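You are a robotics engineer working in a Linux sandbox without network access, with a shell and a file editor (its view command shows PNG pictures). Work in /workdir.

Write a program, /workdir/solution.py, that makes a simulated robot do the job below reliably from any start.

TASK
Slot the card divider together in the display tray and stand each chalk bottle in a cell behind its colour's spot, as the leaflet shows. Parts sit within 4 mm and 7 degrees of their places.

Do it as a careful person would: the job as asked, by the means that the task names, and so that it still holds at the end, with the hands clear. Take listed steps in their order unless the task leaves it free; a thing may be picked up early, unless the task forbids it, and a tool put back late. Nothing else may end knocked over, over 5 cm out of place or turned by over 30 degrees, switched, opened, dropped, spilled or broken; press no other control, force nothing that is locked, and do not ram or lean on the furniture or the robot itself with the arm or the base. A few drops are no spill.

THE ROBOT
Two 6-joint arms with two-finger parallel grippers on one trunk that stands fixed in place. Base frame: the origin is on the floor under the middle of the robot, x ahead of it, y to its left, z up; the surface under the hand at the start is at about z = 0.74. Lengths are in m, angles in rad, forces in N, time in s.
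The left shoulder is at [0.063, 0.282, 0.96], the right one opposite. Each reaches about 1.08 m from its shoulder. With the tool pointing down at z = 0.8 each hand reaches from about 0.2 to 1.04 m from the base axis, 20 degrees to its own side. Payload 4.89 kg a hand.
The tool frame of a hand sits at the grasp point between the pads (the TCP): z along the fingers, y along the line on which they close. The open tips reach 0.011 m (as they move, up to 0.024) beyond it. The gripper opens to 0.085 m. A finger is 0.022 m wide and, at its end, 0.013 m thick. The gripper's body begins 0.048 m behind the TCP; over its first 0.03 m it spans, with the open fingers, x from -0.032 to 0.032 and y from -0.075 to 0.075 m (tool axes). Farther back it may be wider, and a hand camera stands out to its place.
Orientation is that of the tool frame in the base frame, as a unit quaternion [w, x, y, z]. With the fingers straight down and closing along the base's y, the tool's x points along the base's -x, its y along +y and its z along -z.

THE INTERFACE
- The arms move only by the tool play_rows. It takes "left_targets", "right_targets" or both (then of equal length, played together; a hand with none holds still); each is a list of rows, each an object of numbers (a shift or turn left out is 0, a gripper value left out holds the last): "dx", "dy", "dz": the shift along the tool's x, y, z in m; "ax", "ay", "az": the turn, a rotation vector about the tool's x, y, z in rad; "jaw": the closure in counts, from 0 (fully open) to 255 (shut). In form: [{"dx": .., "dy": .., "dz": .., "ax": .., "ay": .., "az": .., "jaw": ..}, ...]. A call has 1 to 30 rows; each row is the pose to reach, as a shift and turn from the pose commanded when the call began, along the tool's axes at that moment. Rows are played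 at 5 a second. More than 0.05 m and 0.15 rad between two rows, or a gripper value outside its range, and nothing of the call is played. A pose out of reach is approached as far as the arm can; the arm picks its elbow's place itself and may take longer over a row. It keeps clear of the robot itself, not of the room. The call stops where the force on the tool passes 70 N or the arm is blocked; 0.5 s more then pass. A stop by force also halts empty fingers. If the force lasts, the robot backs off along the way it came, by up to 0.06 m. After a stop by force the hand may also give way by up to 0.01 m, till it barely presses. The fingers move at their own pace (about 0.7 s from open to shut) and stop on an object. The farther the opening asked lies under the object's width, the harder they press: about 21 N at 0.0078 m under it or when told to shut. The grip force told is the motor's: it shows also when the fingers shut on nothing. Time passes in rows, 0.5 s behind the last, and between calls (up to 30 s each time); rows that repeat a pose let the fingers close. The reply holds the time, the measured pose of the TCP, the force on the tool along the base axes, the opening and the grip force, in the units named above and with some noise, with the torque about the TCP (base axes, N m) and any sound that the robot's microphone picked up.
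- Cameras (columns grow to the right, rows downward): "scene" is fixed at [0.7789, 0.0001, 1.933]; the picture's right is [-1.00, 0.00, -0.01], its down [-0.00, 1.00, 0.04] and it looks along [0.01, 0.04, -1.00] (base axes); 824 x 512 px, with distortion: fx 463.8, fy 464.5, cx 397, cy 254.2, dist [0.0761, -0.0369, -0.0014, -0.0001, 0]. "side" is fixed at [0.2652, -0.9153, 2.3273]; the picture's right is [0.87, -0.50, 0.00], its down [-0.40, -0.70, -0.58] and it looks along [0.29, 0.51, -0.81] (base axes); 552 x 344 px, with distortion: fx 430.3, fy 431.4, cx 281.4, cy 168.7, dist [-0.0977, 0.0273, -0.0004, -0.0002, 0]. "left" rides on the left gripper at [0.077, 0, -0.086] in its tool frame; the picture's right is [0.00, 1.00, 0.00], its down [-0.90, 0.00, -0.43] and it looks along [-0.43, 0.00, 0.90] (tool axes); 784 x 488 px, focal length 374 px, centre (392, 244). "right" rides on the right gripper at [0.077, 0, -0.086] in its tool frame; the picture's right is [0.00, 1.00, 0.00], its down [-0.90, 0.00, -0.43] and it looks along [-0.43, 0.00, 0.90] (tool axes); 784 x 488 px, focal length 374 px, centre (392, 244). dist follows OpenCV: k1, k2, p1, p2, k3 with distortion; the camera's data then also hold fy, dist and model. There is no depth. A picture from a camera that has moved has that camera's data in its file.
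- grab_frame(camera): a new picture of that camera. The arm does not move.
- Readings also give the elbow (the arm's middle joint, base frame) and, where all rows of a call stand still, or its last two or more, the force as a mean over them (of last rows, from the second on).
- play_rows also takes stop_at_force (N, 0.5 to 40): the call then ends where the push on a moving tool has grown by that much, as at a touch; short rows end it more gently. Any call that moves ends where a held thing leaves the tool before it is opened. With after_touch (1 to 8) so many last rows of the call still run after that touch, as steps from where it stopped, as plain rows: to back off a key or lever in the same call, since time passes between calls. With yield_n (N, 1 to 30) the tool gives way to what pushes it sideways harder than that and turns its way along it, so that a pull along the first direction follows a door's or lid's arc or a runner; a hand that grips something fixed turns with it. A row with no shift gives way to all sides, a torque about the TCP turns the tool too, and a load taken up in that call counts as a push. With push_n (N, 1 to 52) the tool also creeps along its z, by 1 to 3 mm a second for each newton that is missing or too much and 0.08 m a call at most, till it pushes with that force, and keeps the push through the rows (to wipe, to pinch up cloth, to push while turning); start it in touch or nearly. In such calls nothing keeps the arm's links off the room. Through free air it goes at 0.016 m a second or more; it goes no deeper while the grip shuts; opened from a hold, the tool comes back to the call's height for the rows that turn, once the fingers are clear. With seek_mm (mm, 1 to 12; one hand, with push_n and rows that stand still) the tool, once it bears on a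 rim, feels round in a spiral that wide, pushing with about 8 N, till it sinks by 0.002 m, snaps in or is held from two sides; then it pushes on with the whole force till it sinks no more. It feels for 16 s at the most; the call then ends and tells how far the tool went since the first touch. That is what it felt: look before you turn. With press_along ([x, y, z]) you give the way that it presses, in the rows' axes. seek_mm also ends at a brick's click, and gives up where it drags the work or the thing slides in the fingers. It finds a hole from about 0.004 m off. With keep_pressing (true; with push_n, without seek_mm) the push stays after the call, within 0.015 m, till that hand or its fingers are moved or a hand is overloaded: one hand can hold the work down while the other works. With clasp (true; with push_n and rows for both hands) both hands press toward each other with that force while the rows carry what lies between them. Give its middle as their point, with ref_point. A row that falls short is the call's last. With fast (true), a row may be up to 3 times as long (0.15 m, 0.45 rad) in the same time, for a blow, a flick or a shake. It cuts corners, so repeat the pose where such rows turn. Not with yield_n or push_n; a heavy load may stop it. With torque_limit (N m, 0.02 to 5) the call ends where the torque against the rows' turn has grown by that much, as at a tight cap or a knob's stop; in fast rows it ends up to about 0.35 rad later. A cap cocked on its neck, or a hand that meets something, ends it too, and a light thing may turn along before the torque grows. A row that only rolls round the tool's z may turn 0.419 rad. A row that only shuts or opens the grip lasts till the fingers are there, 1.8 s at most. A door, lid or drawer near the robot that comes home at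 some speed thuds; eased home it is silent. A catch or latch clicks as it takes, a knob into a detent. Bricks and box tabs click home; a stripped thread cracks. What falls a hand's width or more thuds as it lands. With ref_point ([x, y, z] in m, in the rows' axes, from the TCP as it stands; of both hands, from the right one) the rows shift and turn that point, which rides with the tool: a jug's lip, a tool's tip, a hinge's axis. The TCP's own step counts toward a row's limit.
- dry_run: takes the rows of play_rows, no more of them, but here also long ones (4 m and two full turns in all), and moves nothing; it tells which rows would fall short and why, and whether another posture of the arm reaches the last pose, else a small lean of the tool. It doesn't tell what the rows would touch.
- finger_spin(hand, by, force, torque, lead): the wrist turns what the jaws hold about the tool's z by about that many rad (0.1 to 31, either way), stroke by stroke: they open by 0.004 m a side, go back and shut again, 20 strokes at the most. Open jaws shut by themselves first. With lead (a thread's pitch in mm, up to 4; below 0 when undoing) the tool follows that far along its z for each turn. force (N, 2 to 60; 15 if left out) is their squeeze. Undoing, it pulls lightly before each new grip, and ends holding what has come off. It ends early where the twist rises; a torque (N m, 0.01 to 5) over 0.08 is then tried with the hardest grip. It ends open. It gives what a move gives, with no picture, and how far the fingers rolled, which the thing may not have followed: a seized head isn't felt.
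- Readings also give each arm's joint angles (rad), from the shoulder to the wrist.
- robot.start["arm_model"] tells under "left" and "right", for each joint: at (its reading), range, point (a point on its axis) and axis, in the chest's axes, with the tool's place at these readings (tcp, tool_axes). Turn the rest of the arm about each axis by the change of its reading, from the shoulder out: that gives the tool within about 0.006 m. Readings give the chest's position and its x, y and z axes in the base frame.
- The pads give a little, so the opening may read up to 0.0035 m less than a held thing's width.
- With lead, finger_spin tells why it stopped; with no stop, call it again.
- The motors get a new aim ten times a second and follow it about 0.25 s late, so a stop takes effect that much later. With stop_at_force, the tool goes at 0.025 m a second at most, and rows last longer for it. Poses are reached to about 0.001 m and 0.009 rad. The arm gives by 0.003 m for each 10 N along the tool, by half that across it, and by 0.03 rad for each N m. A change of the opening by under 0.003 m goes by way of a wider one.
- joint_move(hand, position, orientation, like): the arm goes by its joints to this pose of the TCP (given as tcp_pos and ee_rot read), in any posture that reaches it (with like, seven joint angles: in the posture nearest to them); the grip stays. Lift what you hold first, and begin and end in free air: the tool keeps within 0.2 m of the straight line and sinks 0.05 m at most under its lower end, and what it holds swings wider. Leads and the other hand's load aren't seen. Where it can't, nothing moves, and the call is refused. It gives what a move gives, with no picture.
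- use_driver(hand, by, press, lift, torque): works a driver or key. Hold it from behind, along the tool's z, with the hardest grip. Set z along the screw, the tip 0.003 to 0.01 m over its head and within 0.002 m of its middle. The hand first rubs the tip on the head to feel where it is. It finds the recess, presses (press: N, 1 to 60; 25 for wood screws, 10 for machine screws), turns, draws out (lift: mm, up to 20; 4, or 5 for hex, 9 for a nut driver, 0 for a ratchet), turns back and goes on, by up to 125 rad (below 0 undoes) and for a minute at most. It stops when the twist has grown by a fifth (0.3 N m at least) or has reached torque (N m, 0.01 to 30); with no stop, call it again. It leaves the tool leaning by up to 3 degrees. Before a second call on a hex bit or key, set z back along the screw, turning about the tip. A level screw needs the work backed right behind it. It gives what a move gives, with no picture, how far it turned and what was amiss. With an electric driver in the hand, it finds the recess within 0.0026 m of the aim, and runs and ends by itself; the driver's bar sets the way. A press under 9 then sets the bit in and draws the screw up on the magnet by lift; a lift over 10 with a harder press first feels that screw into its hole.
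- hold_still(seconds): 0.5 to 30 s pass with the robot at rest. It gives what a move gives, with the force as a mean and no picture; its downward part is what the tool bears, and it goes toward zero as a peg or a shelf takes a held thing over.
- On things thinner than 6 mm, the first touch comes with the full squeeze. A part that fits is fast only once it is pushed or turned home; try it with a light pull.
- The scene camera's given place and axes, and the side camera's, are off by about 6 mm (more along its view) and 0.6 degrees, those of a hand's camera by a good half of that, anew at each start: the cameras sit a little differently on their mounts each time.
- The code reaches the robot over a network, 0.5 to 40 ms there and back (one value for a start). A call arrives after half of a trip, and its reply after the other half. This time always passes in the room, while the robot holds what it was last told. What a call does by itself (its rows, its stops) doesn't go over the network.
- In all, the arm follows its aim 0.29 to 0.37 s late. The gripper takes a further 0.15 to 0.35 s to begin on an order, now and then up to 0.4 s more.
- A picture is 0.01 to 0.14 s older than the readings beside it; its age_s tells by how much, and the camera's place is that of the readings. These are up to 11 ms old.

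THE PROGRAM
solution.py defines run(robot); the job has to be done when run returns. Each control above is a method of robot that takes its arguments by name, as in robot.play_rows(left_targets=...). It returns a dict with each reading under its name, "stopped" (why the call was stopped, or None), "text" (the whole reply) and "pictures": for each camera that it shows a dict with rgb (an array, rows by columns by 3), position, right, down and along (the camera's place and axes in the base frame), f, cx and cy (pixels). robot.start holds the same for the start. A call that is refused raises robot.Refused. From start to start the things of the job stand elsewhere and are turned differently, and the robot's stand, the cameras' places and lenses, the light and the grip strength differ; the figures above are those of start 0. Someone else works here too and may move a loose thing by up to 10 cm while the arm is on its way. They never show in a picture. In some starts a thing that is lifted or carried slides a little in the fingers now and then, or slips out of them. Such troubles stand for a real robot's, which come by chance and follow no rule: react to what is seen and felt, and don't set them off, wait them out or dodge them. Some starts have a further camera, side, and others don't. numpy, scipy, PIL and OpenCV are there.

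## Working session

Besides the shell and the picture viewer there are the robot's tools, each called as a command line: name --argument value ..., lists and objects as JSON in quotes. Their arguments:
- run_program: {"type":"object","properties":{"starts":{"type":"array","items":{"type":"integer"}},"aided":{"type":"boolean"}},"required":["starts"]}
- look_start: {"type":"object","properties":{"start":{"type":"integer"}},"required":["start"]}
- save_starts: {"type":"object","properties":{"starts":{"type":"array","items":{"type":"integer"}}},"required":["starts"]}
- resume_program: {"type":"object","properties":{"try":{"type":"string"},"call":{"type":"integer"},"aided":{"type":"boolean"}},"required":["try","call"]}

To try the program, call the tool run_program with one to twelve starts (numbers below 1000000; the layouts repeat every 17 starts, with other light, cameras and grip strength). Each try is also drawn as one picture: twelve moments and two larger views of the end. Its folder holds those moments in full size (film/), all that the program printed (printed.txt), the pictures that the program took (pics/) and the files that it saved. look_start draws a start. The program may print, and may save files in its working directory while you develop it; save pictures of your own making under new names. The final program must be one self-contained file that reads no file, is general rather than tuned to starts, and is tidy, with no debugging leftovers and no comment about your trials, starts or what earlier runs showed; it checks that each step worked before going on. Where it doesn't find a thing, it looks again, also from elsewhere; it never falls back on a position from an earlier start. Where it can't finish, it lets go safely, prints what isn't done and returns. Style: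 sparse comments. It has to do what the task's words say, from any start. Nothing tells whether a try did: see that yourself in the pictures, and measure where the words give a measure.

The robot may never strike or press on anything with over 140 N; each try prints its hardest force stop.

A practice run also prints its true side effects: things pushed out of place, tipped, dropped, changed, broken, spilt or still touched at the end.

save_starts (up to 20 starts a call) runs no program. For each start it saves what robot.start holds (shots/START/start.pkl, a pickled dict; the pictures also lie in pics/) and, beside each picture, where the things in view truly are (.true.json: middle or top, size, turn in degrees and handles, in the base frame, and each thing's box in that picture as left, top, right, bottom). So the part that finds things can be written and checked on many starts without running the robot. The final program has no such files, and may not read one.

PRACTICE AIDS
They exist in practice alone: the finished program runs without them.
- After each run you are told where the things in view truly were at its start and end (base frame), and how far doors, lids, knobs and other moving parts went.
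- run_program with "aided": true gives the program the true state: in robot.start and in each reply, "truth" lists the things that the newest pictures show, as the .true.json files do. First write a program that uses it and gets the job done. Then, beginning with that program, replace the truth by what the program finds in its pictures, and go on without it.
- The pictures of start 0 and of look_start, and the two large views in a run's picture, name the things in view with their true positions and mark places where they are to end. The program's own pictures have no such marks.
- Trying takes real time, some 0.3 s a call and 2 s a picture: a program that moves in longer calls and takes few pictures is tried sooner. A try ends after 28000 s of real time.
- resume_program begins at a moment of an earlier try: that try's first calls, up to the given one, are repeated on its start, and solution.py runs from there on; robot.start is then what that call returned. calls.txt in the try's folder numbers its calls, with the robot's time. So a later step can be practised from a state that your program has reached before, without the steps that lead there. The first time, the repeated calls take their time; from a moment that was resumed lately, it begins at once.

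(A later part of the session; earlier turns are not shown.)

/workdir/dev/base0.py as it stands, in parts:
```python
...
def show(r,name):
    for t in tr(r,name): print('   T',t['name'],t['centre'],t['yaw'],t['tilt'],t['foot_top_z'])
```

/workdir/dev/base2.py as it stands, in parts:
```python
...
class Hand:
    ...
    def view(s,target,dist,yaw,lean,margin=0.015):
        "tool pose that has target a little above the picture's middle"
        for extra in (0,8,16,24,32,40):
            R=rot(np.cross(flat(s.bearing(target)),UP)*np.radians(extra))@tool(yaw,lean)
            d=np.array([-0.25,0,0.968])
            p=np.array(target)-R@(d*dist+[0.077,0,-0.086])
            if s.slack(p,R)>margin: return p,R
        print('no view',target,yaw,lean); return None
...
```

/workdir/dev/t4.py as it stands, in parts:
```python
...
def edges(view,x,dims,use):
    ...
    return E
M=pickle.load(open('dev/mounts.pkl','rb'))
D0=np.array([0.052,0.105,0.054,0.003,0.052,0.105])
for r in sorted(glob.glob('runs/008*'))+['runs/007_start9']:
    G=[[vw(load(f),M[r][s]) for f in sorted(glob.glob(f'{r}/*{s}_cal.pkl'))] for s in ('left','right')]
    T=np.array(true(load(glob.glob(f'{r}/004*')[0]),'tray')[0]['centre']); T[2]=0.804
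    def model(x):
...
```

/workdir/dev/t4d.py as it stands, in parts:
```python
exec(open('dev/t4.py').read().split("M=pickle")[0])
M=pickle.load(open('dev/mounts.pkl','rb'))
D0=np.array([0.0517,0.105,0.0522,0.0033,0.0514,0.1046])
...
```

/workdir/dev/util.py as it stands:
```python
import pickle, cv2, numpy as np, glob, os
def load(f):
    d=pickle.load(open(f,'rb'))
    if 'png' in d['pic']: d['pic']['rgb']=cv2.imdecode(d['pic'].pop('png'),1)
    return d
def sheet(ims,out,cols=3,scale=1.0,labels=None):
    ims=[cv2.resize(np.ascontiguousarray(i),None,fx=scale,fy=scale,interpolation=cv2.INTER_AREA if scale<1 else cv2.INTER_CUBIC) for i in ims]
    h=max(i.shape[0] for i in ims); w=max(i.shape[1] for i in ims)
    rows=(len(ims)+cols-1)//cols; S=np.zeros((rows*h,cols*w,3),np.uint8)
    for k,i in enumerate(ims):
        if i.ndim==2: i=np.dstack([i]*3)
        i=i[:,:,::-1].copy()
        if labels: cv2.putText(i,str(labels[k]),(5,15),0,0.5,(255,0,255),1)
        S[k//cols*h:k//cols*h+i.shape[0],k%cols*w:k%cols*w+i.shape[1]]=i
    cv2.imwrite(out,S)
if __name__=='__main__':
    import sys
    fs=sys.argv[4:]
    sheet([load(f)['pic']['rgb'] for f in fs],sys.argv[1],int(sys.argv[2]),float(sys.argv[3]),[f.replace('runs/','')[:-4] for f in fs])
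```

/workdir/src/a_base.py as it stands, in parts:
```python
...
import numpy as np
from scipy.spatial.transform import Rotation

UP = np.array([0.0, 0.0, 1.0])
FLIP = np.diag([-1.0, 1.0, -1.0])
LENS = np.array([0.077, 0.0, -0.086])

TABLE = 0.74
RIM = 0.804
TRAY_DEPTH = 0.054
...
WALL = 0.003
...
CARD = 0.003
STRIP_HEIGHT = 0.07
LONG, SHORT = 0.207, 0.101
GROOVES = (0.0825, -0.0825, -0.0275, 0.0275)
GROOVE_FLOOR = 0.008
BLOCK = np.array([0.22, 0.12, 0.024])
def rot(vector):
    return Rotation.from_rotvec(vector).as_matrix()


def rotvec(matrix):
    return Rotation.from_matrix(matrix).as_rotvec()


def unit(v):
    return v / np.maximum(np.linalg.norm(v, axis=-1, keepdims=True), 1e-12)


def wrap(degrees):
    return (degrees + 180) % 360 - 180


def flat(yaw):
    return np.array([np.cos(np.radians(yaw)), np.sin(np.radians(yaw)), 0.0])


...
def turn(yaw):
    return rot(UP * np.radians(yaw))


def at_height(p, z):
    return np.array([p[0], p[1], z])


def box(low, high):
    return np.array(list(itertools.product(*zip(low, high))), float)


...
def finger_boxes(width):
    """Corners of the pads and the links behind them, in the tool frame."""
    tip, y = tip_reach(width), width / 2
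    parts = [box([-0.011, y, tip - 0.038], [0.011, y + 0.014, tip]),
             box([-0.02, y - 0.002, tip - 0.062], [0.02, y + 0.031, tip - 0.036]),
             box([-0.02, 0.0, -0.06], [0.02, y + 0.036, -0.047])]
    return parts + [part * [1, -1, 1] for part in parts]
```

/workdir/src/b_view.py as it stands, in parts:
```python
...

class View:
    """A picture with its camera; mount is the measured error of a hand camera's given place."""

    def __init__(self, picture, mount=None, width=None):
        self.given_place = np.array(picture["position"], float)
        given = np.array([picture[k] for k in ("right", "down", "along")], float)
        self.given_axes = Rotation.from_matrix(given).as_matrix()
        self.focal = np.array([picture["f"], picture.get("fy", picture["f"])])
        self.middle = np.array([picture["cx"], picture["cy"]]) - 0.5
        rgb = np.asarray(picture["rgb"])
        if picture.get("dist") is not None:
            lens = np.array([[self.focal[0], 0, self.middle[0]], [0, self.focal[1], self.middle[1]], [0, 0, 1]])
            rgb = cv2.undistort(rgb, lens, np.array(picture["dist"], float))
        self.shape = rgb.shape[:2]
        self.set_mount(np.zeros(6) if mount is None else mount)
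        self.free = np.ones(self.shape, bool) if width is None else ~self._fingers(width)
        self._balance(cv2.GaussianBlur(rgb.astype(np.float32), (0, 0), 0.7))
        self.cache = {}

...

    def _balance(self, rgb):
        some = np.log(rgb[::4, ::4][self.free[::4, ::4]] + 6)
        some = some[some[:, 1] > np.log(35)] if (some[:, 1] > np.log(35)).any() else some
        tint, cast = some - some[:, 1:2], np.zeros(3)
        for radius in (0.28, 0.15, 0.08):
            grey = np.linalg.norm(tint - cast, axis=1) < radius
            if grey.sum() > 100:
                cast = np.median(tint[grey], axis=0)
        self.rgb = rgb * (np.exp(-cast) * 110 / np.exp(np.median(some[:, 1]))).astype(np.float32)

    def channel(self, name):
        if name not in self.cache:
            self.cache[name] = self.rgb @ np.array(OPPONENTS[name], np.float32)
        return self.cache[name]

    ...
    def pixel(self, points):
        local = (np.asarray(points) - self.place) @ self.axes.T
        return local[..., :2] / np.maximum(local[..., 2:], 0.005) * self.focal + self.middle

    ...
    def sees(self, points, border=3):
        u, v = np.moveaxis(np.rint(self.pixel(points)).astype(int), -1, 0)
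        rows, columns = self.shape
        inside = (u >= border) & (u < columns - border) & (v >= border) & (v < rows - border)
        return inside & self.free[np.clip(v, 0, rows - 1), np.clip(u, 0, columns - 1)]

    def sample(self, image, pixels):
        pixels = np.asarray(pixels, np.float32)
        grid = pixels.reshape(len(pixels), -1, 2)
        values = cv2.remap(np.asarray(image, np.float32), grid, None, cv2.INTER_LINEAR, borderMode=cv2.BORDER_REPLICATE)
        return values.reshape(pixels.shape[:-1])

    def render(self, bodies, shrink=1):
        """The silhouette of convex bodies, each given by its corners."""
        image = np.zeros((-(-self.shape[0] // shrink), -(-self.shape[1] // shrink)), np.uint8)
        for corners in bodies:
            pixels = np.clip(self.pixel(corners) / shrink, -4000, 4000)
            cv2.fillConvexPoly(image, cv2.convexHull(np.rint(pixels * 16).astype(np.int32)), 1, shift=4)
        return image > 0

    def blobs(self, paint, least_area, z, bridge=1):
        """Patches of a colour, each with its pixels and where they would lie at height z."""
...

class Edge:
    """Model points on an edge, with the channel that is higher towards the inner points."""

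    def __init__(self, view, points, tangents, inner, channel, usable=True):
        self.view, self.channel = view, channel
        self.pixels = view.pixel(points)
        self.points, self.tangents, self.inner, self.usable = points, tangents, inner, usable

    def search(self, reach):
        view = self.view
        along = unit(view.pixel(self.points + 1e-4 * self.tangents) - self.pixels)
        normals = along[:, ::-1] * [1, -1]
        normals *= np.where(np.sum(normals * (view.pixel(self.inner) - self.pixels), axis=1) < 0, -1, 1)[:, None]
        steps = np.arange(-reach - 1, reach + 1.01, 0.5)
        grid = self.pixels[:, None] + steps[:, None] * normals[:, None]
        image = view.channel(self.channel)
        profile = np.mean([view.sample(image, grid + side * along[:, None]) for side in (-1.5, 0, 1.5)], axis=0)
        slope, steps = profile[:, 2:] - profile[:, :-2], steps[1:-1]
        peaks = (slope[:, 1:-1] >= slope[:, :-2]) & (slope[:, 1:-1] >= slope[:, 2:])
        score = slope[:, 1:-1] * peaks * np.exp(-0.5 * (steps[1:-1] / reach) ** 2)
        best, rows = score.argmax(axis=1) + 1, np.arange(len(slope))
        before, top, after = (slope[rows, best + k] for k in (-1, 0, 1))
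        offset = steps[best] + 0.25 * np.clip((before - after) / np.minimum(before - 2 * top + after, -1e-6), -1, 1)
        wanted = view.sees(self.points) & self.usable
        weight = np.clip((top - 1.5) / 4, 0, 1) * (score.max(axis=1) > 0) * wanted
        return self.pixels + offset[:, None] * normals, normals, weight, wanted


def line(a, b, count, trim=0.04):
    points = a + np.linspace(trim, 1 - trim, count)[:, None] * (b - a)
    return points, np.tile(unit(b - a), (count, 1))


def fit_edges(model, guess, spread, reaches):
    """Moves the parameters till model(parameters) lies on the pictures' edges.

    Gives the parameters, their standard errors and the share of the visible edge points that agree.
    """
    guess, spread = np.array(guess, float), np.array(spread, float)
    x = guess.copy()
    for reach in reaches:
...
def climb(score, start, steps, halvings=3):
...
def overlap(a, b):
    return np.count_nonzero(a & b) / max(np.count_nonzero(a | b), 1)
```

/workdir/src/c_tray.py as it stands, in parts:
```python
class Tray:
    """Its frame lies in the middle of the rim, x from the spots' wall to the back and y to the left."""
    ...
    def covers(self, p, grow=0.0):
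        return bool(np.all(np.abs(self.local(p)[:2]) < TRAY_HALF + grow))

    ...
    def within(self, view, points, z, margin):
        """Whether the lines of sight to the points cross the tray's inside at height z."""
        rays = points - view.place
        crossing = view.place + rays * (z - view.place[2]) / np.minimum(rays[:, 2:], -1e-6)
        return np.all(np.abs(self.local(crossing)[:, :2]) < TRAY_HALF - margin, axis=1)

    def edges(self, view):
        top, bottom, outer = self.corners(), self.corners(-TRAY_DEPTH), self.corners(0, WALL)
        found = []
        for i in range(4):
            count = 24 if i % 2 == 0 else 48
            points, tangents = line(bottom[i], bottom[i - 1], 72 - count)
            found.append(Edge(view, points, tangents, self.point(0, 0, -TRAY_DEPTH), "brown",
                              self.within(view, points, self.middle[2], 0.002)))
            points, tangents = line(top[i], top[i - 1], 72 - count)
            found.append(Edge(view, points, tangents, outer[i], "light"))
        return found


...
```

View /workdir/v/a.png

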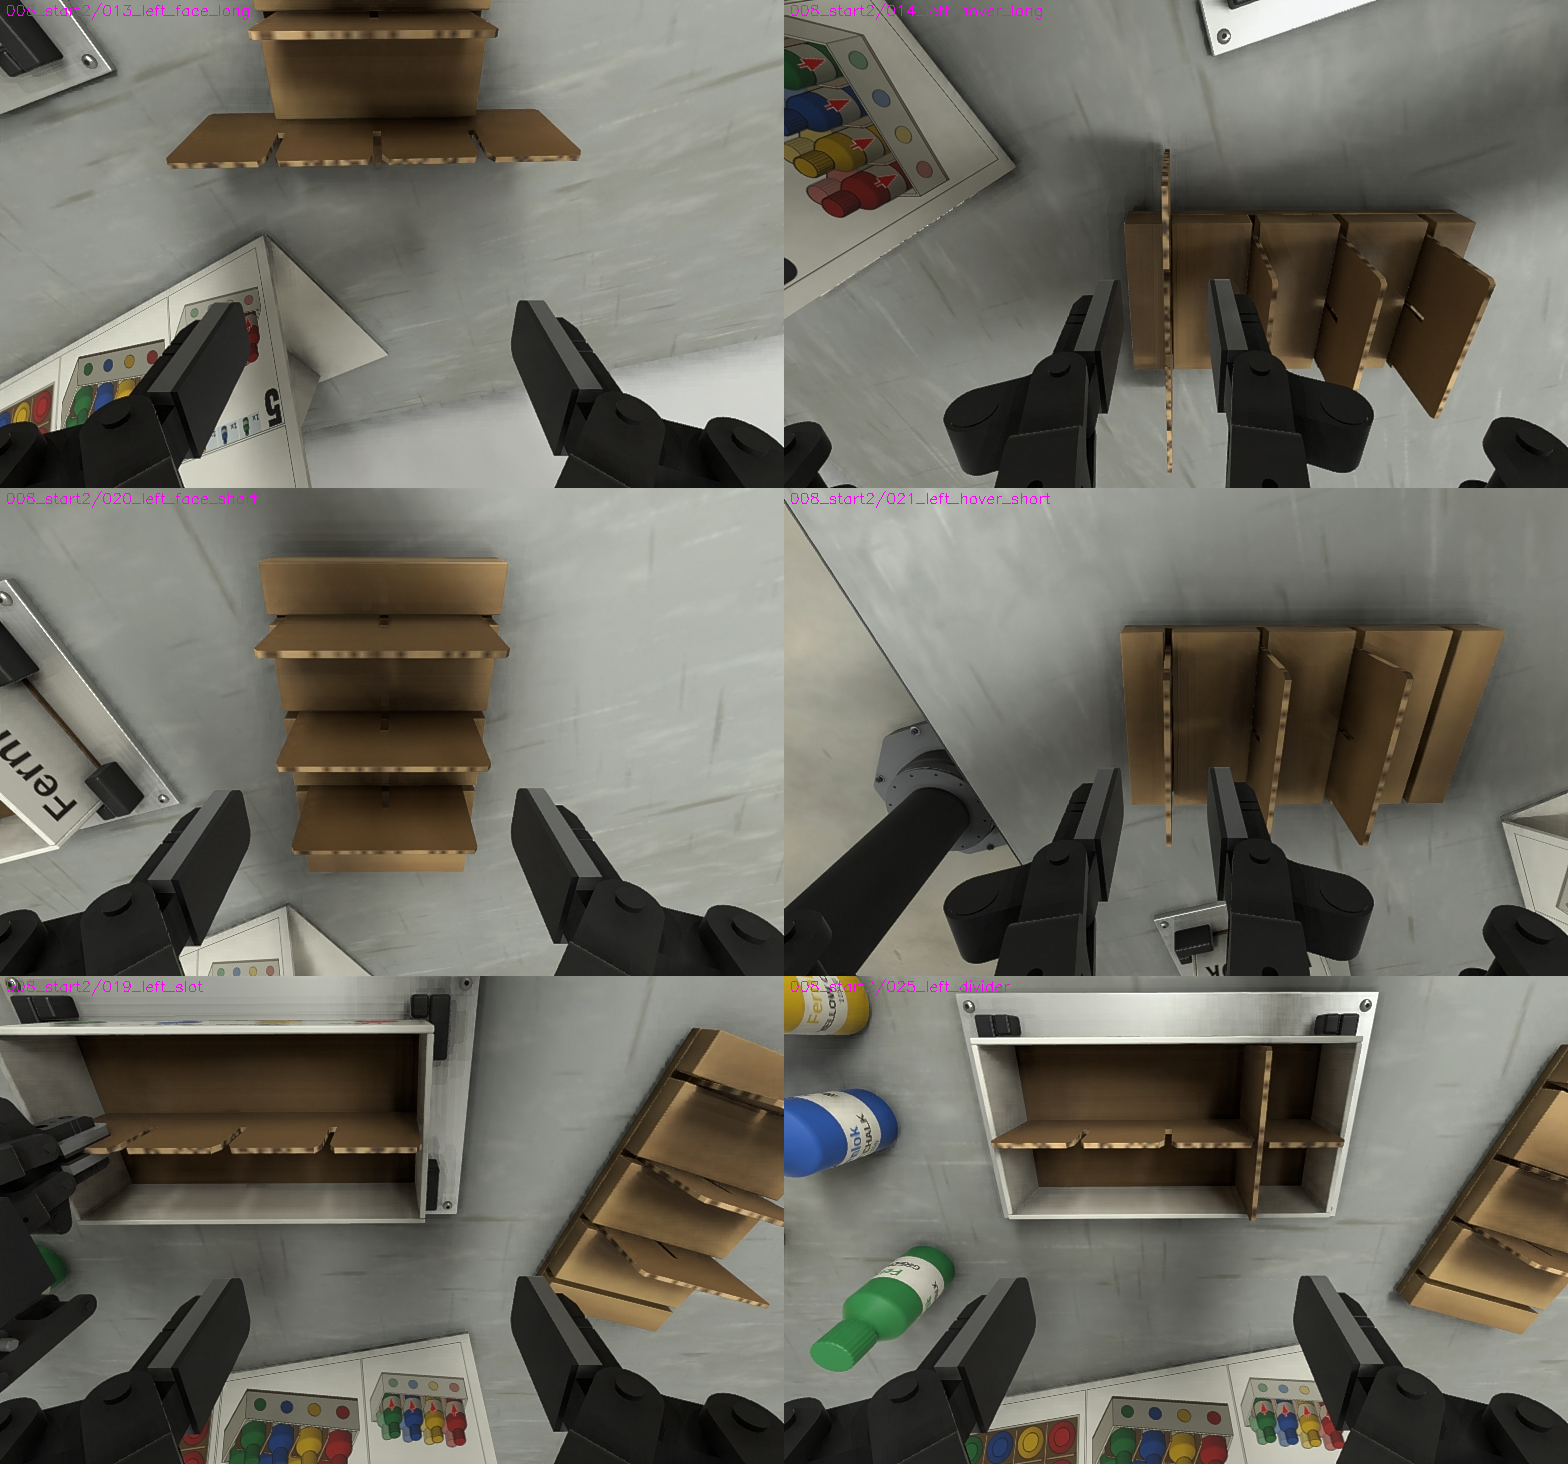

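```bash
cd /workdir; python3 - <<'EOF'
import re
s=open('src/b_view.py').read()
old=s[s.index('class View:'):s.index('    def _balance')]
new='''def camera_axes(picture):
    return Rotation.from_matrix(np.array([picture[k] for k in ("right", "down", "along")], float)).as_matrix()


class View:
    """A hand camera's picture, taken at a tool pose; mount is the camera's offset from its given place."""

    def __init__(self, picture, tcp, axes, width, mount=None):
        self.tcp, self.tool_axes, self.width = tcp, axes, width
        self.focal = picture["f"]
        self.middle = np.array([picture["cx"], picture["cy"]]) - 0.5
        rgb = np.asarray(picture["rgb"])
        self.shape = rgb.shape[:2]
        self.set_mount(np.zeros(6) if mount is None else mount)
        hidden = self.render([tcp + part @ axes.T for part in finger_boxes(width)])
        grow = 25 if mount is None else 7
        self.free = cv2.dilate(hidden.astype(np.uint8), np.ones((grow, grow), np.uint8)) == 0
        self._balance(cv2.GaussianBlur(rgb.astype(np.float32), (0, 0), 0.7))
        self.cache = {}

    def set_mount(self, mount):
        self.mount = np.array(mount)
        self.place = self.tcp + self.tool_axes @ (LENS + mount[:3])
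        self.axes = rot(mount[3:]) @ LENS_AXES @ self.tool_axes.T

'''
s=s.replace(old,new).replace('self.focal[0]','self.focal')
open('src/b_view.py','w').write(s)
s=open('src/a_base.py').read()
s=s.replace('LENS = np.array([0.077, 0.0, -0.086])\n','LENS = np.array([0.077, 0.0, -0.086])\nLENS_AXES = np.array([[0.0, 1.0, 0.0], [-0.90259, 0.0, -0.4305], [-0.4305, 0.0, 0.90259]])\n')
old=s[s.index('    parts = [box'):s.index('    return parts +')]
new='''    parts = [box([-0.011, y, tip - 0.038], [0.011, y + 0.014, tip]),
             box([-0.014, y, tip - 0.05], [0.014, y + 0.021, tip - 0.034]),
             box([-0.02, y - 0.004, tip - 0.07], [0.02, y + 0.022, tip - 0.046]),
             box([-0.008, y, tip - 0.062], [0.008, y + 0.04, tip - 0.041]),
             box([-0.015, 0.0, -0.06], [0.015, 0.075, -0.05])]
'''
s=s.replace(old,new)
open('src/a_base.py','w').write(s)
EOF
cat > dev/lib.py <<'EOF'
import glob as _g
exec(''.join(open(f).read() for f in sorted(_g.glob('/workdir/src/[a-f]_*.py'))))
from util import *
_sk={}
def skew(f,side):
    r=os.path.dirname(f)
    if (r,side) not in _sk:
        ds=[pickle.load(open(g,'rb')) for g in sorted(glob.glob(f'{r}/*_{side}_*.pkl'))[:12]]
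        _sk[r,side]=rot(np.mean([rotvec(d['R']@(camera_axes(d['pic']).T@LENS_AXES).T) for d in ds],0))
    return _sk[r,side]
_load=load
def load(f):
    d=_load(f); d['f']=f; return d
def vw(d,mount=None):
    if 'mount' in d and mount is None: mount=d['mount']
    return View(d['pic'],d['p'],skew(d['f'],d['side'])@camera_axes(d['pic']).T@LENS_AXES,d['w'],mount)
def true(d,name): return [t for t in d['truth'] if name in t['name']]
def draw(view,edges,reach=2,scale=1):
    im=np.clip(view.rgb,0,255).astype(np.uint8); im=cv2.resize(im,None,fx=scale,fy=scale,interpolation=cv2.INTER_CUBIC)
    for e in edges:
        if e.view is not view: continue
        m,n,w,want=e.search(reach)
        for p,q,ww,k in zip(e.pixels,m,w,want):
            if k and np.abs(p).max()<2000: cv2.circle(im,tuple(np.rint((p+0.5)*scale-0.5).astype(int).tolist()),1,(0,255,0) if ww>0.1 and np.linalg.norm(p-q)<1.2 else (255,0,0) if ww>0.1 else (0,0,255),-1)
    return im
RUNS=sorted(glob.glob('/workdir/runs/008*'))+['/workdir/runs/007_start9']
np.set_printoptions(suppress=True,linewidth=200,precision=2)
EOF
cat > dev/t4e.py <<'EOF'
exec(open('dev/t4.py').read().split("M=pickle")[0])
D0=np.array([0.052,0.105,0.054,0.003,0.052,0.105])
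D1=np.array([0.0517,0.105,0.0522,0.0033,0.0514,0.1046])
res={}
for r in RUNS:
  for s in ('left','right'):
    ds=[load(f) for f in sorted(glob.glob(f'{r}/*{s}_cal.pkl'))]
    g=[vw(d) for d in ds]
    T=np.array(true(load(glob.glob(f'{r}/004*')[0]),'tray')[0]['centre']); T[2]=0.804
    x0=np.r_[T+[0.003,-0.003,0],0.5,np.zeros(6)]
    for key,D,use,zs in [('fio0',D0,'fio',0.003),('fio1',D1,'fio',0.003),('fi0',D0,'fi',0.003),('io',D0,'io',0.003),('f',D0,'f',0.003),('fio0z',D0,'fio',0.0002),('ioz',D0,'io',0.0002),('fiz',D0,'fi',0.0002)]:
        def model(x):
            E=[]
            for v in g:
                v.set_mount(x[4:10]); E+=edges(v,x[:4],D,use)
            return E
        x0[2]=0.804
        x,err,ag=fit_edges(model,x0,[0.01,0.01,zs,2]+[0.004]*3+[0.008]*3,(10,6,4,2.5,2) if key=='fio0' else (3,2))
        if key=='fio0': x0=x.copy()
        res.setdefault(key,[]).append(np.r_[(x[:3]-T)*1000,x[3],ag])
for k,v in res.items(): v=np.array(v); print(k,v.mean(0),v.std(0),np.abs(v).max(0))
ims=[]
for n in ('013','014','015','040','019','018'):
    v=vw(load(glob.glob(f'runs/008_start2/{n}*')[0]),np.r_[0.002,0.004,0.0007,0,0,-0.009] if n not in('040','018') else np.r_[-0.0026,-0.0044,-0.001,0.007,0.004,-0.008]); im=np.clip(v.rgb,0,255).astype(np.uint8); im[~v.free,2]+=80; ims.append(im)
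sheet(ims,'v/a.png',3,0.7)
EOF
python3 dev/t4e.py
```

```text
fio0 [-0.05 -0.17 -0.38  0.03  0.93] [0.82 0.3  2.2  0.23 0.08] [ 4.02  1.25 11.19  0.63  0.98]
fio1 [ 0.01 -0.17 -0.39 -0.04  0.93] [1.01 0.29 0.39 0.28 0.11] [5.01 1.24 1.32 0.67 0.98]
fi0 [ 0.05 -0.14  0.23  0.01  0.98] [1.07 0.33 0.49 0.29 0.09] [5.38 1.4  1.34 0.88 1.  ]
io [-0.07 -0.13 -0.3   0.09  0.9 ] [1.04 0.31 0.48 0.32 0.11] [5.11 1.31 1.22 0.86 0.97]
f [ 0.21 -0.29 -0.29 -0.06  0.99] [1.05 0.27 0.46 0.26 0.07] [5.4  1.21 1.4  0.63 1.  ]
fio0z [-0.   -0.17  0.02  0.03  0.92] [1.05 0.3  0.09 0.27 0.1 ] [5.23 1.27 0.21 0.75 0.98]
ioz [-0.09 -0.12 -0.04  0.09  0.9 ] [1.04 0.32 0.09 0.32 0.11] [5.11 1.31 0.2  0.87 0.98]
fiz [ 0.06 -0.14  0.06  0.02  0.98] [1.07 0.33 0.08 0.3  0.09] [5.38 1.42 0.26 0.88 1.  ]
```

View /workdir/v/a.png

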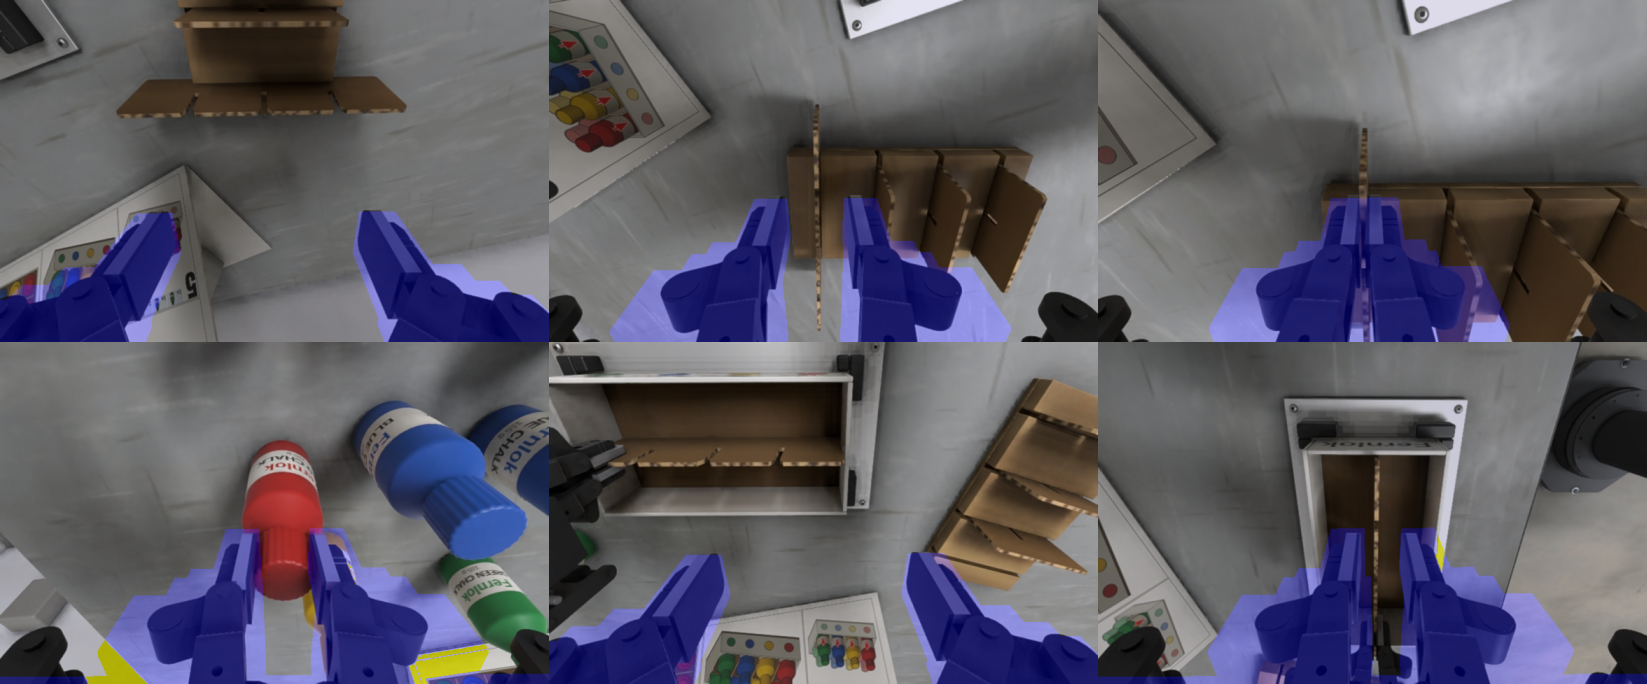

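```bash
cd /workdir; python3 - <<'EOF'
s=open('src/b_view.py').read()
old=s[s.index('class Edge:'):s.index('def line(')]
new='''class Edge:
    """Model points on an edge, with the channel that is higher towards the inner points."""

    def __init__(self, view, points, tangents, inner, channel, usable=True):
        self.view, self.channel = view, channel
        self.pixels = view.pixel(points)
        self.points, self.tangents, self.inner, self.usable = points, tangents, inner, usable

    def response(self, grid, along, normals):
        image = self.view.channel(self.channel)
        ahead, behind = (np.mean([self.view.sample(image, grid + (k * along + side * normals)[:, None])
                                  for k in (-1.5, 0, 1.5)], axis=0) for side in (0.5, -0.5))
        return (ahead - behind - 1.5) / 4

    def search(self, reach):
        """Where the edge lies near each point, its normal, how clear it is and whether it should show."""
        view = self.view
        along = unit(view.pixel(self.points + 1e-4 * self.tangents) - self.pixels)
        normals = along[:, ::-1] * [1, -1]
        normals *= np.where(np.sum(normals * (view.pixel(self.inner) - self.pixels), axis=1) < 0, -1, 1)[:, None]
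        steps = np.arange(-reach - 0.5, reach + 0.51, 0.5)
        value = self.response(self.pixels[:, None] + steps[:, None] * normals[:, None], along, normals)
        peaks = (value[:, 1:-1] >= value[:, :-2]) & (value[:, 1:-1] >= value[:, 2:])
        score = value[:, 1:-1] * peaks * np.exp(-0.5 * (steps[1:-1] / reach) ** 2)
        best, rows = score.argmax(axis=1) + 1, np.arange(len(value))
        before, top, after = (value[rows, best + k] for k in (-1, 0, 1))
        offset = steps[best] + 0.25 * np.clip((before - after) / np.minimum(before - 2 * top + after, -1e-6), -1, 1)
        wanted = view.sees(self.points) & self.usable
        weight = np.clip(top, 0, 1) * (score.max(axis=1) > 0) * wanted
        return self.pixels + offset[:, None] * normals, normals, weight, wanted


class Crest(Edge):
    """Points a millimetre apart along a card's cut edge, which is known by its stripes."""

    def response(self, grid, along, normals):
        view = self.view
        width = np.abs(np.sum((view.pixel(self.inner) - self.pixels) * normals, axis=1))
        shade = np.log(np.mean([view.sample(view.channel("light"), grid + (k * width[:, None] * normals)[:, None])
                                for k in np.linspace(-0.4, 0.4, 5)], axis=0) + 10)
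        ripple = gaussian_filter1d(shade, 0.6, axis=0) - gaussian_filter1d(shade, 2.5, axis=0)
        seen = (view.sees(self.points) & self.usable)[:, None]
        energy = gaussian_filter1d(np.minimum(np.abs(ripple), 0.15) * seen, 6, axis=0)
        return (energy - 0.015) / 0.02


'''
s=s.replace(old,new)
open('src/b_view.py','w').write(s)
s=open('src/a_base.py').read()
s=s.replace('from scipy.spatial','from scipy.ndimage import gaussian_filter1d\nfrom scipy.spatial')
open('src/a_base.py','w').write(s)
s=open('src/c_tray.py').read()
old=s[s.index('    def edges(self'):]
new='''    def edges(self, view, rough=False):
        top, bottom = self.corners(), self.corners(-TRAY_DEPTH)
        above, below = self.corners(0, WALL), self.point(0, 0, -TRAY_DEPTH)
        found = []
        for i in range(4):
            count = 24 if i % 2 == 0 else 48
            floor, tangents = line(bottom[i], bottom[i - 1], count, 0.08)
            rim, _ = line(top[i], top[i - 1], count)
            shown = self.within(view, floor, self.middle[2], 0.003)
            if rough:
                hiding = self.within(view, rim, self.floor, 0.003)
                found += [Edge(view, floor, tangents, below, "brown", shown),
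                          Edge(view, rim, tangents, self.middle, "brown", hiding)]
            else:
                found += [Edge(view, floor, tangents, floor + 0.01 * UP, "light", shown),
                          Edge(view, rim, tangents, above[i], "light")]
        return found


def find_tray(view):
    """The tray by its brown floor, seen through the opening, inside a white rim."""
    best, found = 0.6, None
    for patch, points in view.blobs("brown", 0.003, RIM - TRAY_DEPTH):
        patch, free = patch[::2, ::2], view.free[::2, ::2]

        def score(x):
            tray = Tray(x[0], x[1], RIM, x[2])
            floor = view.render([tray.corners(-TRAY_DEPTH)], 2) & view.render([tray.corners()], 2)
            return overlap(floor & free, patch)

        middle = np.median(points, axis=0)
        start = max(([middle[0], middle[1], yaw] for yaw in range(-75, 90, 15)), key=score)
        value, x = climb(score, start, [0.01, 0.01, 6])
        if value > best and view.sees(Tray(x[0], x[1], RIM, x[2]).corners()).sum() >= 3:
            x, _, agreeing = fit_edges(lambda t: Tray(*t).edges(view), [x[0], x[1], RIM, x[2]],
                                       [0.01, 0.01, 0.004, 3], (6, 3, 2))
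            if agreeing > 0.7:
                best, found = value, Tray(*x)
    return found


def calibrate(tray, groups):
    """Fits the tray and, for each group of views, the mount of the camera that took them."""
    def model(x, rough=False):
        edges = []
        for k, views in enumerate(groups):
            for view in views:
                view.set_mount(x[4 + 6 * k:10 + 6 * k])
                edges += Tray(*x[:4]).edges(view, rough)
        return edges

    x = np.concatenate([at_height(tray.middle, RIM), [tray.yaw]] + [views[0].mount for views in groups])
    spread = [0.01, 0.01, 0.0005, 2] + ([0.004] * 3 + [0.008] * 3) * len(groups)
    x, _, _ = fit_edges(lambda at: model(at, True), x, spread, (24, 14, 8, 4))
    x, _, agreeing = fit_edges(model, x, spread, (4, 2.5, 2))
    model(x)
    return Tray(*x[:4]) if agreeing > 0.8 else None
'''
s=s.replace(old,new)
open('src/c_tray.py','w').write(s)
EOF
cat > src/d_strips.py <<'EOF'


class Strip:
    """Its frame lies in the middle of the top edge, x along that edge and z up."""

    def __init__(self, length, x, y, z, yaw, pitch=0.0):
        self.length, self.values = length, np.array([x, y, z, yaw, pitch], float)
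        self.top, self.yaw, self.pitch = self.values[:3], yaw, pitch
        self.axes = turn(yaw) @ rot([0, -np.radians(pitch), 0])

    def point(self, x, y=0.0, z=0.0):
        return self.top + self.axes @ [x, y, z]

    def corners(self):
        return self.top + box([-self.length / 2, -CARD / 2, -STRIP_HEIGHT], [self.length / 2, CARD / 2, 0]) @ self.axes.T

    def edges(self, view, usable=lambda points: True):
        half = self.length / 2
        points, tangents = line(self.point(0.004 - half), self.point(half - 0.004), round(self.length * 1000) - 7, 0)
        found = [Crest(view, points, tangents, points + CARD * self.axes[:, 1], "light", usable(points))]
        ahead, aside, _ = (view.place - self.top) @ self.axes
        for end in (-half, half):
            face = np.sign(aside) * np.sign(half - ahead * np.sign(end)) * CARD / 2
            points, tangents = line(self.point(end, face, -0.004), self.point(end, face, -0.018), 12, 0)
            found.append(Edge(view, points, tangents, self.point(0, face, -0.01), "brown",
                              usable(points) & (abs(aside) > 0.03)))
        return found


def fit_strip(strip, views, spread, reaches, usable=lambda points: True):
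    """The strip where the views show it, or None; spread is along, across, up, yaw and pitch."""
    def moved(x):
        return Strip(strip.length, *(strip.top + turn(strip.yaw) @ x[:3]), *(strip.values[3:] + x[3:]))

    x, errors, agreeing = fit_edges(lambda at: [e for view in views for e in moved(at).edges(view, usable)],
                                    np.zeros(5), spread, reaches)
    found = moved(x)
    found.errors, found.agreeing = errors, agreeing
    return found if agreeing > 0.5 else None


class Block:
    """The grooved block; its yaw points from the short strips to the long one."""

    def __init__(self, x, y, yaw):
        self.values = np.array([x, y, yaw], float)
        self.foot, self.yaw = np.array([x, y, TABLE]), yaw

    def corners(self):
        return self.foot + box(-BLOCK * [0.5, 0.5, 0], BLOCK * [0.5, 0.5, 1]) @ turn(self.yaw).T

    def strip(self, groove):
        top = self.foot + GROOVES[groove] * flat(self.yaw) + (GROOVE_FLOOR + STRIP_HEIGHT) * UP
        return Strip(SHORT if groove else LONG, *top, self.yaw - 90)

    def match(self, view, patch, grooves, shrink):
        shape = view.render([self.corners()] + [self.strip(k).corners() for k in grooves], shrink)
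        return overlap(shape & view.free[::shrink, ::shrink], patch[::shrink, ::shrink])


def find_block(view, grooves, tray, known=None):
    """The block with strips in the given grooves, by its outline."""
    best, found = 0.8, None
    for patch, points in view.blobs("brown", 0.008, TABLE + BLOCK[2], bridge=5):
        middle = np.median(points, axis=0)
        if tray.covers(middle, 0.02):
            continue
        yaws = range(0, 360, 20) if known is None else known.yaw + np.arange(-60, 61, 20)
        starts = [(*middle[:2], yaw) for yaw in yaws] + ([] if known is None else [known.values])
        rough = [climb(lambda x: Block(*x).match(view, patch, grooves, 4), start, [0.02, 0.02, 10], 1) for start in starts]
        for _, start in sorted(rough, key=lambda result: -result[0])[:3]:
            value, x = climb(lambda x: Block(*x).match(view, patch, grooves, 2), start, [0.006, 0.006, 3])
            if value > best and view.sees(Block(*x).corners()).sum() >= 4:
                best, found = value, Block(*x)
                found.value = value
    return found
EOF
cat > dev/t3.py <<'EOF'
import sys,time; sys.path.insert(0,'dev')
from lib import *
M={}
for r in RUNS:
    t0=time.time(); out=[]
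    T=np.array(true(load(glob.glob(f'{r}/004*')[0]),'tray')[0]['centre']); T[2]=0.804
    for f in ('001_left_survey','002_right_survey'):
        d=load(f'{r}/{f}.pkl'); t=find_tray(vw(d)); 
        if t: tray=t
        out.append(None if t is None else np.r_[(t.middle-T)*1000,t.yaw].round(1))
    t1=time.time()
    G=[[vw(load(f)) for f in sorted(glob.glob(f'{r}/*{s}_cal.pkl'))] for s in ('left','right')]
    res=[]
    for g in G:
        t=calibrate(tray,[g]); res.append(np.r_[(t.middle-T)*1000,t.yaw].round(2))
    t=calibrate(t,G)
    print(r[18:],*out,'|',*res,'|',((t.middle-T)*1000).round(2),'%.2f'%t.yaw,'%.1f %.1f'%(t1-t0,time.time()-t1))
    M[r]=dict(left=G[0][0].mount,right=G[1][0].mount,tray=t.values)
pickle.dump(M,open('dev/mounts.pkl','wb'))
EOF
python3 dev/t3.py
cat > dev/t5.py <<'EOF'
import sys,time; sys.path.insert(0,'dev')
from lib import *
M=pickle.load(open('dev/mounts.pkl','rb')); ims=[]; E=[]
for r in RUNS:
    tray=Tray(*M[r]['tray']); m=M[r]['left']
    d=load(f'{r}/001_left_survey.pkl'); t0=time.time(); b=find_block(vw(d,m),[0,1,2,3],tray); T=true(d,'block')[0]
    print(r[18:],'block',None if b is None else ((b.foot-T['centre'])[:2]*1000,wrap(b.yaw-90-T['yaw']).round(1),round(b.value,2)),'%.1f'%(time.time()-t0))
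    faces=sorted(glob.glob(f'{r}/*face_*')); 
    for f in faces:
        n=int(os.path.basename(f)[:3]); h=glob.glob(f'{r}/{n+1:03d}_left_hover*')
        if not h or b is None: continue
        d=load(f); v=vw(d,m); v2=vw(load(h[0]),m)
        ts=[t for t in true(d,'strip') if not tray.covers(t['centre'],0.02)]
        gr=[k for k in range(4) if min(np.linalg.norm(b.strip(k).top[:2]-t['centre'][:2]) for t in ts)<0.025]
        k=gr[0]; b2=find_block(v,gr,tray,b); b3=find_block(v2,gr,tray,b); s=(b2 or b).strip(k)
        t=min(ts,key=lambda t:np.linalg.norm(s.top[:2]-t['centre'][:2]))
        s1=fit_strip(s,[v],[0.005,0.004,0.001,2,1],(14,8,4,3)); s2=s1 and fit_strip(s1,[v,v2],[0.003,0.003,0.002,2,2],(6,4,3))
        def e(q): return np.r_[(q.top-t['centre']-UP*0.035)@turn(t['yaw'])*1000,wrap(q.yaw-t['yaw']),q.pitch] if q else None
        print('   ',k,b2 and round(b2.value,2),b3 and round(b3.value,2),e(s)[:4],e(s1),e(s2),s1 and round(s1.agreeing,2),s2 and round(s2.agreeing,2),t['tilt'])
        if s2: E.append(e(s2))
        if (not s2 or s2.agreeing<0.8 or r==RUNS[0]) and len(ims)<8: q=s2 or s1 or s; ims+=[draw(v,q.edges(v),3),draw(v2,q.edges(v2),3)]
print(np.mean(E,0),np.std(E,0))
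sheet(ims,'v/a.png',2,0.8)
EOF
python3 dev/t5.py
```

```text
start1 None [ 5.8 -1.4 -4.8  0. ] | [-0.45 -0.17  0.87  0.13] [-0.3  -0.21  0.28  0.21] | [-0.36 -0.2   0.48] 0.19 0.5 4.4
start10 [ 4.7 -1.3 -5.  -0.1] [ 6.6  2.2 -4.1  0.1] | [-0.14 -0.29  0.32 -0.08] [-0.09 -0.09  0.18 -0.01] | [-0.14 -0.19  0.49] -0.01 0.5 4.5
start11 None [ 6.8 -0.2 -7.2  0.1] | [-0.08 -0.24 -0.17 -0.19] [-0.27 -0.26  0.46 -0.11] | [-0.21 -0.24  0.32] -0.12 0.5 3.2Traceback (most recent call last):
  File "/workdir/dev/t3.py", line 15, in <module>
    t=calibrate(tray,[g]); res.append(np.r_[(t.middle-T)*1000,t.yaw].round(2))
                                             ^^^^^^^^
AttributeError: 'NoneType' object has no attribute 'middle'
Traceback (most recent call last):
  File "/workdir/dev/t5.py", line 5, in <module>
    tray=Tray(*M[r]['tray']); m=M[r]['left']
               ~^^^
KeyError: '/workdir/runs/008_start1'
```

```bash
cd /workdir; cat > dev/t3b.py <<'EOF'
import sys,time; sys.path.insert(0,'dev')
from lib import *
r='/workdir/runs/008_start12'
tray=find_tray(vw(load(f'{r}/002_right_survey.pkl'))); print(tray.values*1000)
ims=[]
for s in ('left','right'):
    g=[vw(load(f)) for f in sorted(glob.glob(f'{r}/*{s}_cal.pkl'))]
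    def model(x, rough=False):
        edges = []
        for view in g:
            view.set_mount(x[4:10]); edges += Tray(*x[:4]).edges(view, rough)
        return edges
    x=np.r_[tray.middle[:2],RIM,tray.yaw,np.zeros(6)]
    spread = [0.01, 0.01, 0.0005, 2] + ([0.004] * 3 + [0.008] * 3)
    for rough,re in [(1,24),(1,14),(1,8),(1,4),(0,4),(0,2.5),(0,2)]:
        x,_,ag=fit_edges(lambda at:model(at,rough),x,spread,(re,)); print(s,re,x*1000,ag)
        if re==4 and rough and s=='left': ims+=[draw(v,model(x,True),4) for v in g[:3]]
    if s=='left': ims+=[draw(v,model(x),2) for v in g[:3]]
sheet(ims,'v/a.png',3,0.8)
EOF
python3 dev/t3b.py
```

```text
[ 791.02  -50.43  795.59 -262.93]
left 24 [ 789.7   -51.12  803.59 -170.23    0.09   -0.95    0.06    2.     -8.78   -3.59] 0.6834645669291338
left 14 [ 790.    -51.55  803.42 -272.97   -1.02   -0.96   -1.42   -2.23   -8.55   -5.09] 0.7046783625730995
left 8 [ 789.89  -51.39  803.2  -269.61   -0.44   -1.66   -0.47   -0.11  -10.67   -5.22] 0.7252747252747253
left 4 [ 789.83  -51.29  803.1  -260.54   -0.09   -2.15    0.1     1.26  -12.09   -5.26] 0.7279874213836478
left 4 [ 789.92  -50.37  803.42 -192.19   -1.26   -0.88    2.79   -0.26   -8.95   -4.11] 0.971737323358271
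left 2.5 [ 789.97  -50.31  803.67 -364.43   -1.46   -0.53    2.5    -0.84   -7.18   -6.49] 0.9823293172690764
left 2 [ 789.96  -50.3   803.73 -425.07   -1.47   -0.45    2.43   -0.87   -6.7    -7.42] 0.9815261044176706
right 24 [785.52 -41.96 804.92 643.06   3.66  -1.54  15.96  28.07 -10.57  13.54] 0.5927750410509032
right 14 [ 784.72  -40.66  805.58 1338.55    0.3    -2.4    20.01   22.66  -15.57   23.63] 0.5813953488372093
right 8 [ 784.77  -40.9   806.01 1283.98   -0.77   -3.25   18.74   18.21  -18.38   22.35] 0.5884194053208138
right 4 [ 784.98  -41.39  806.25 1192.02   -1.84   -3.29   16.87   13.34  -18.     20.42] 0.561046511627907
right 4 [785.46 -41.38 806.56 756.26  -5.1   -5.99  14.84   0.26 -25.52  10.32] 0.41189931350114417
right 2.5 [785.42 -40.97 806.68 537.75  -5.11  -8.82  15.8    1.2  -33.74   5.12] 0.44224924012158057
right 2 [785.39 -40.92 806.72 433.04  -4.89 -10.25  16.27   2.47 -38.03   2.84] 0.43237082066869303
```

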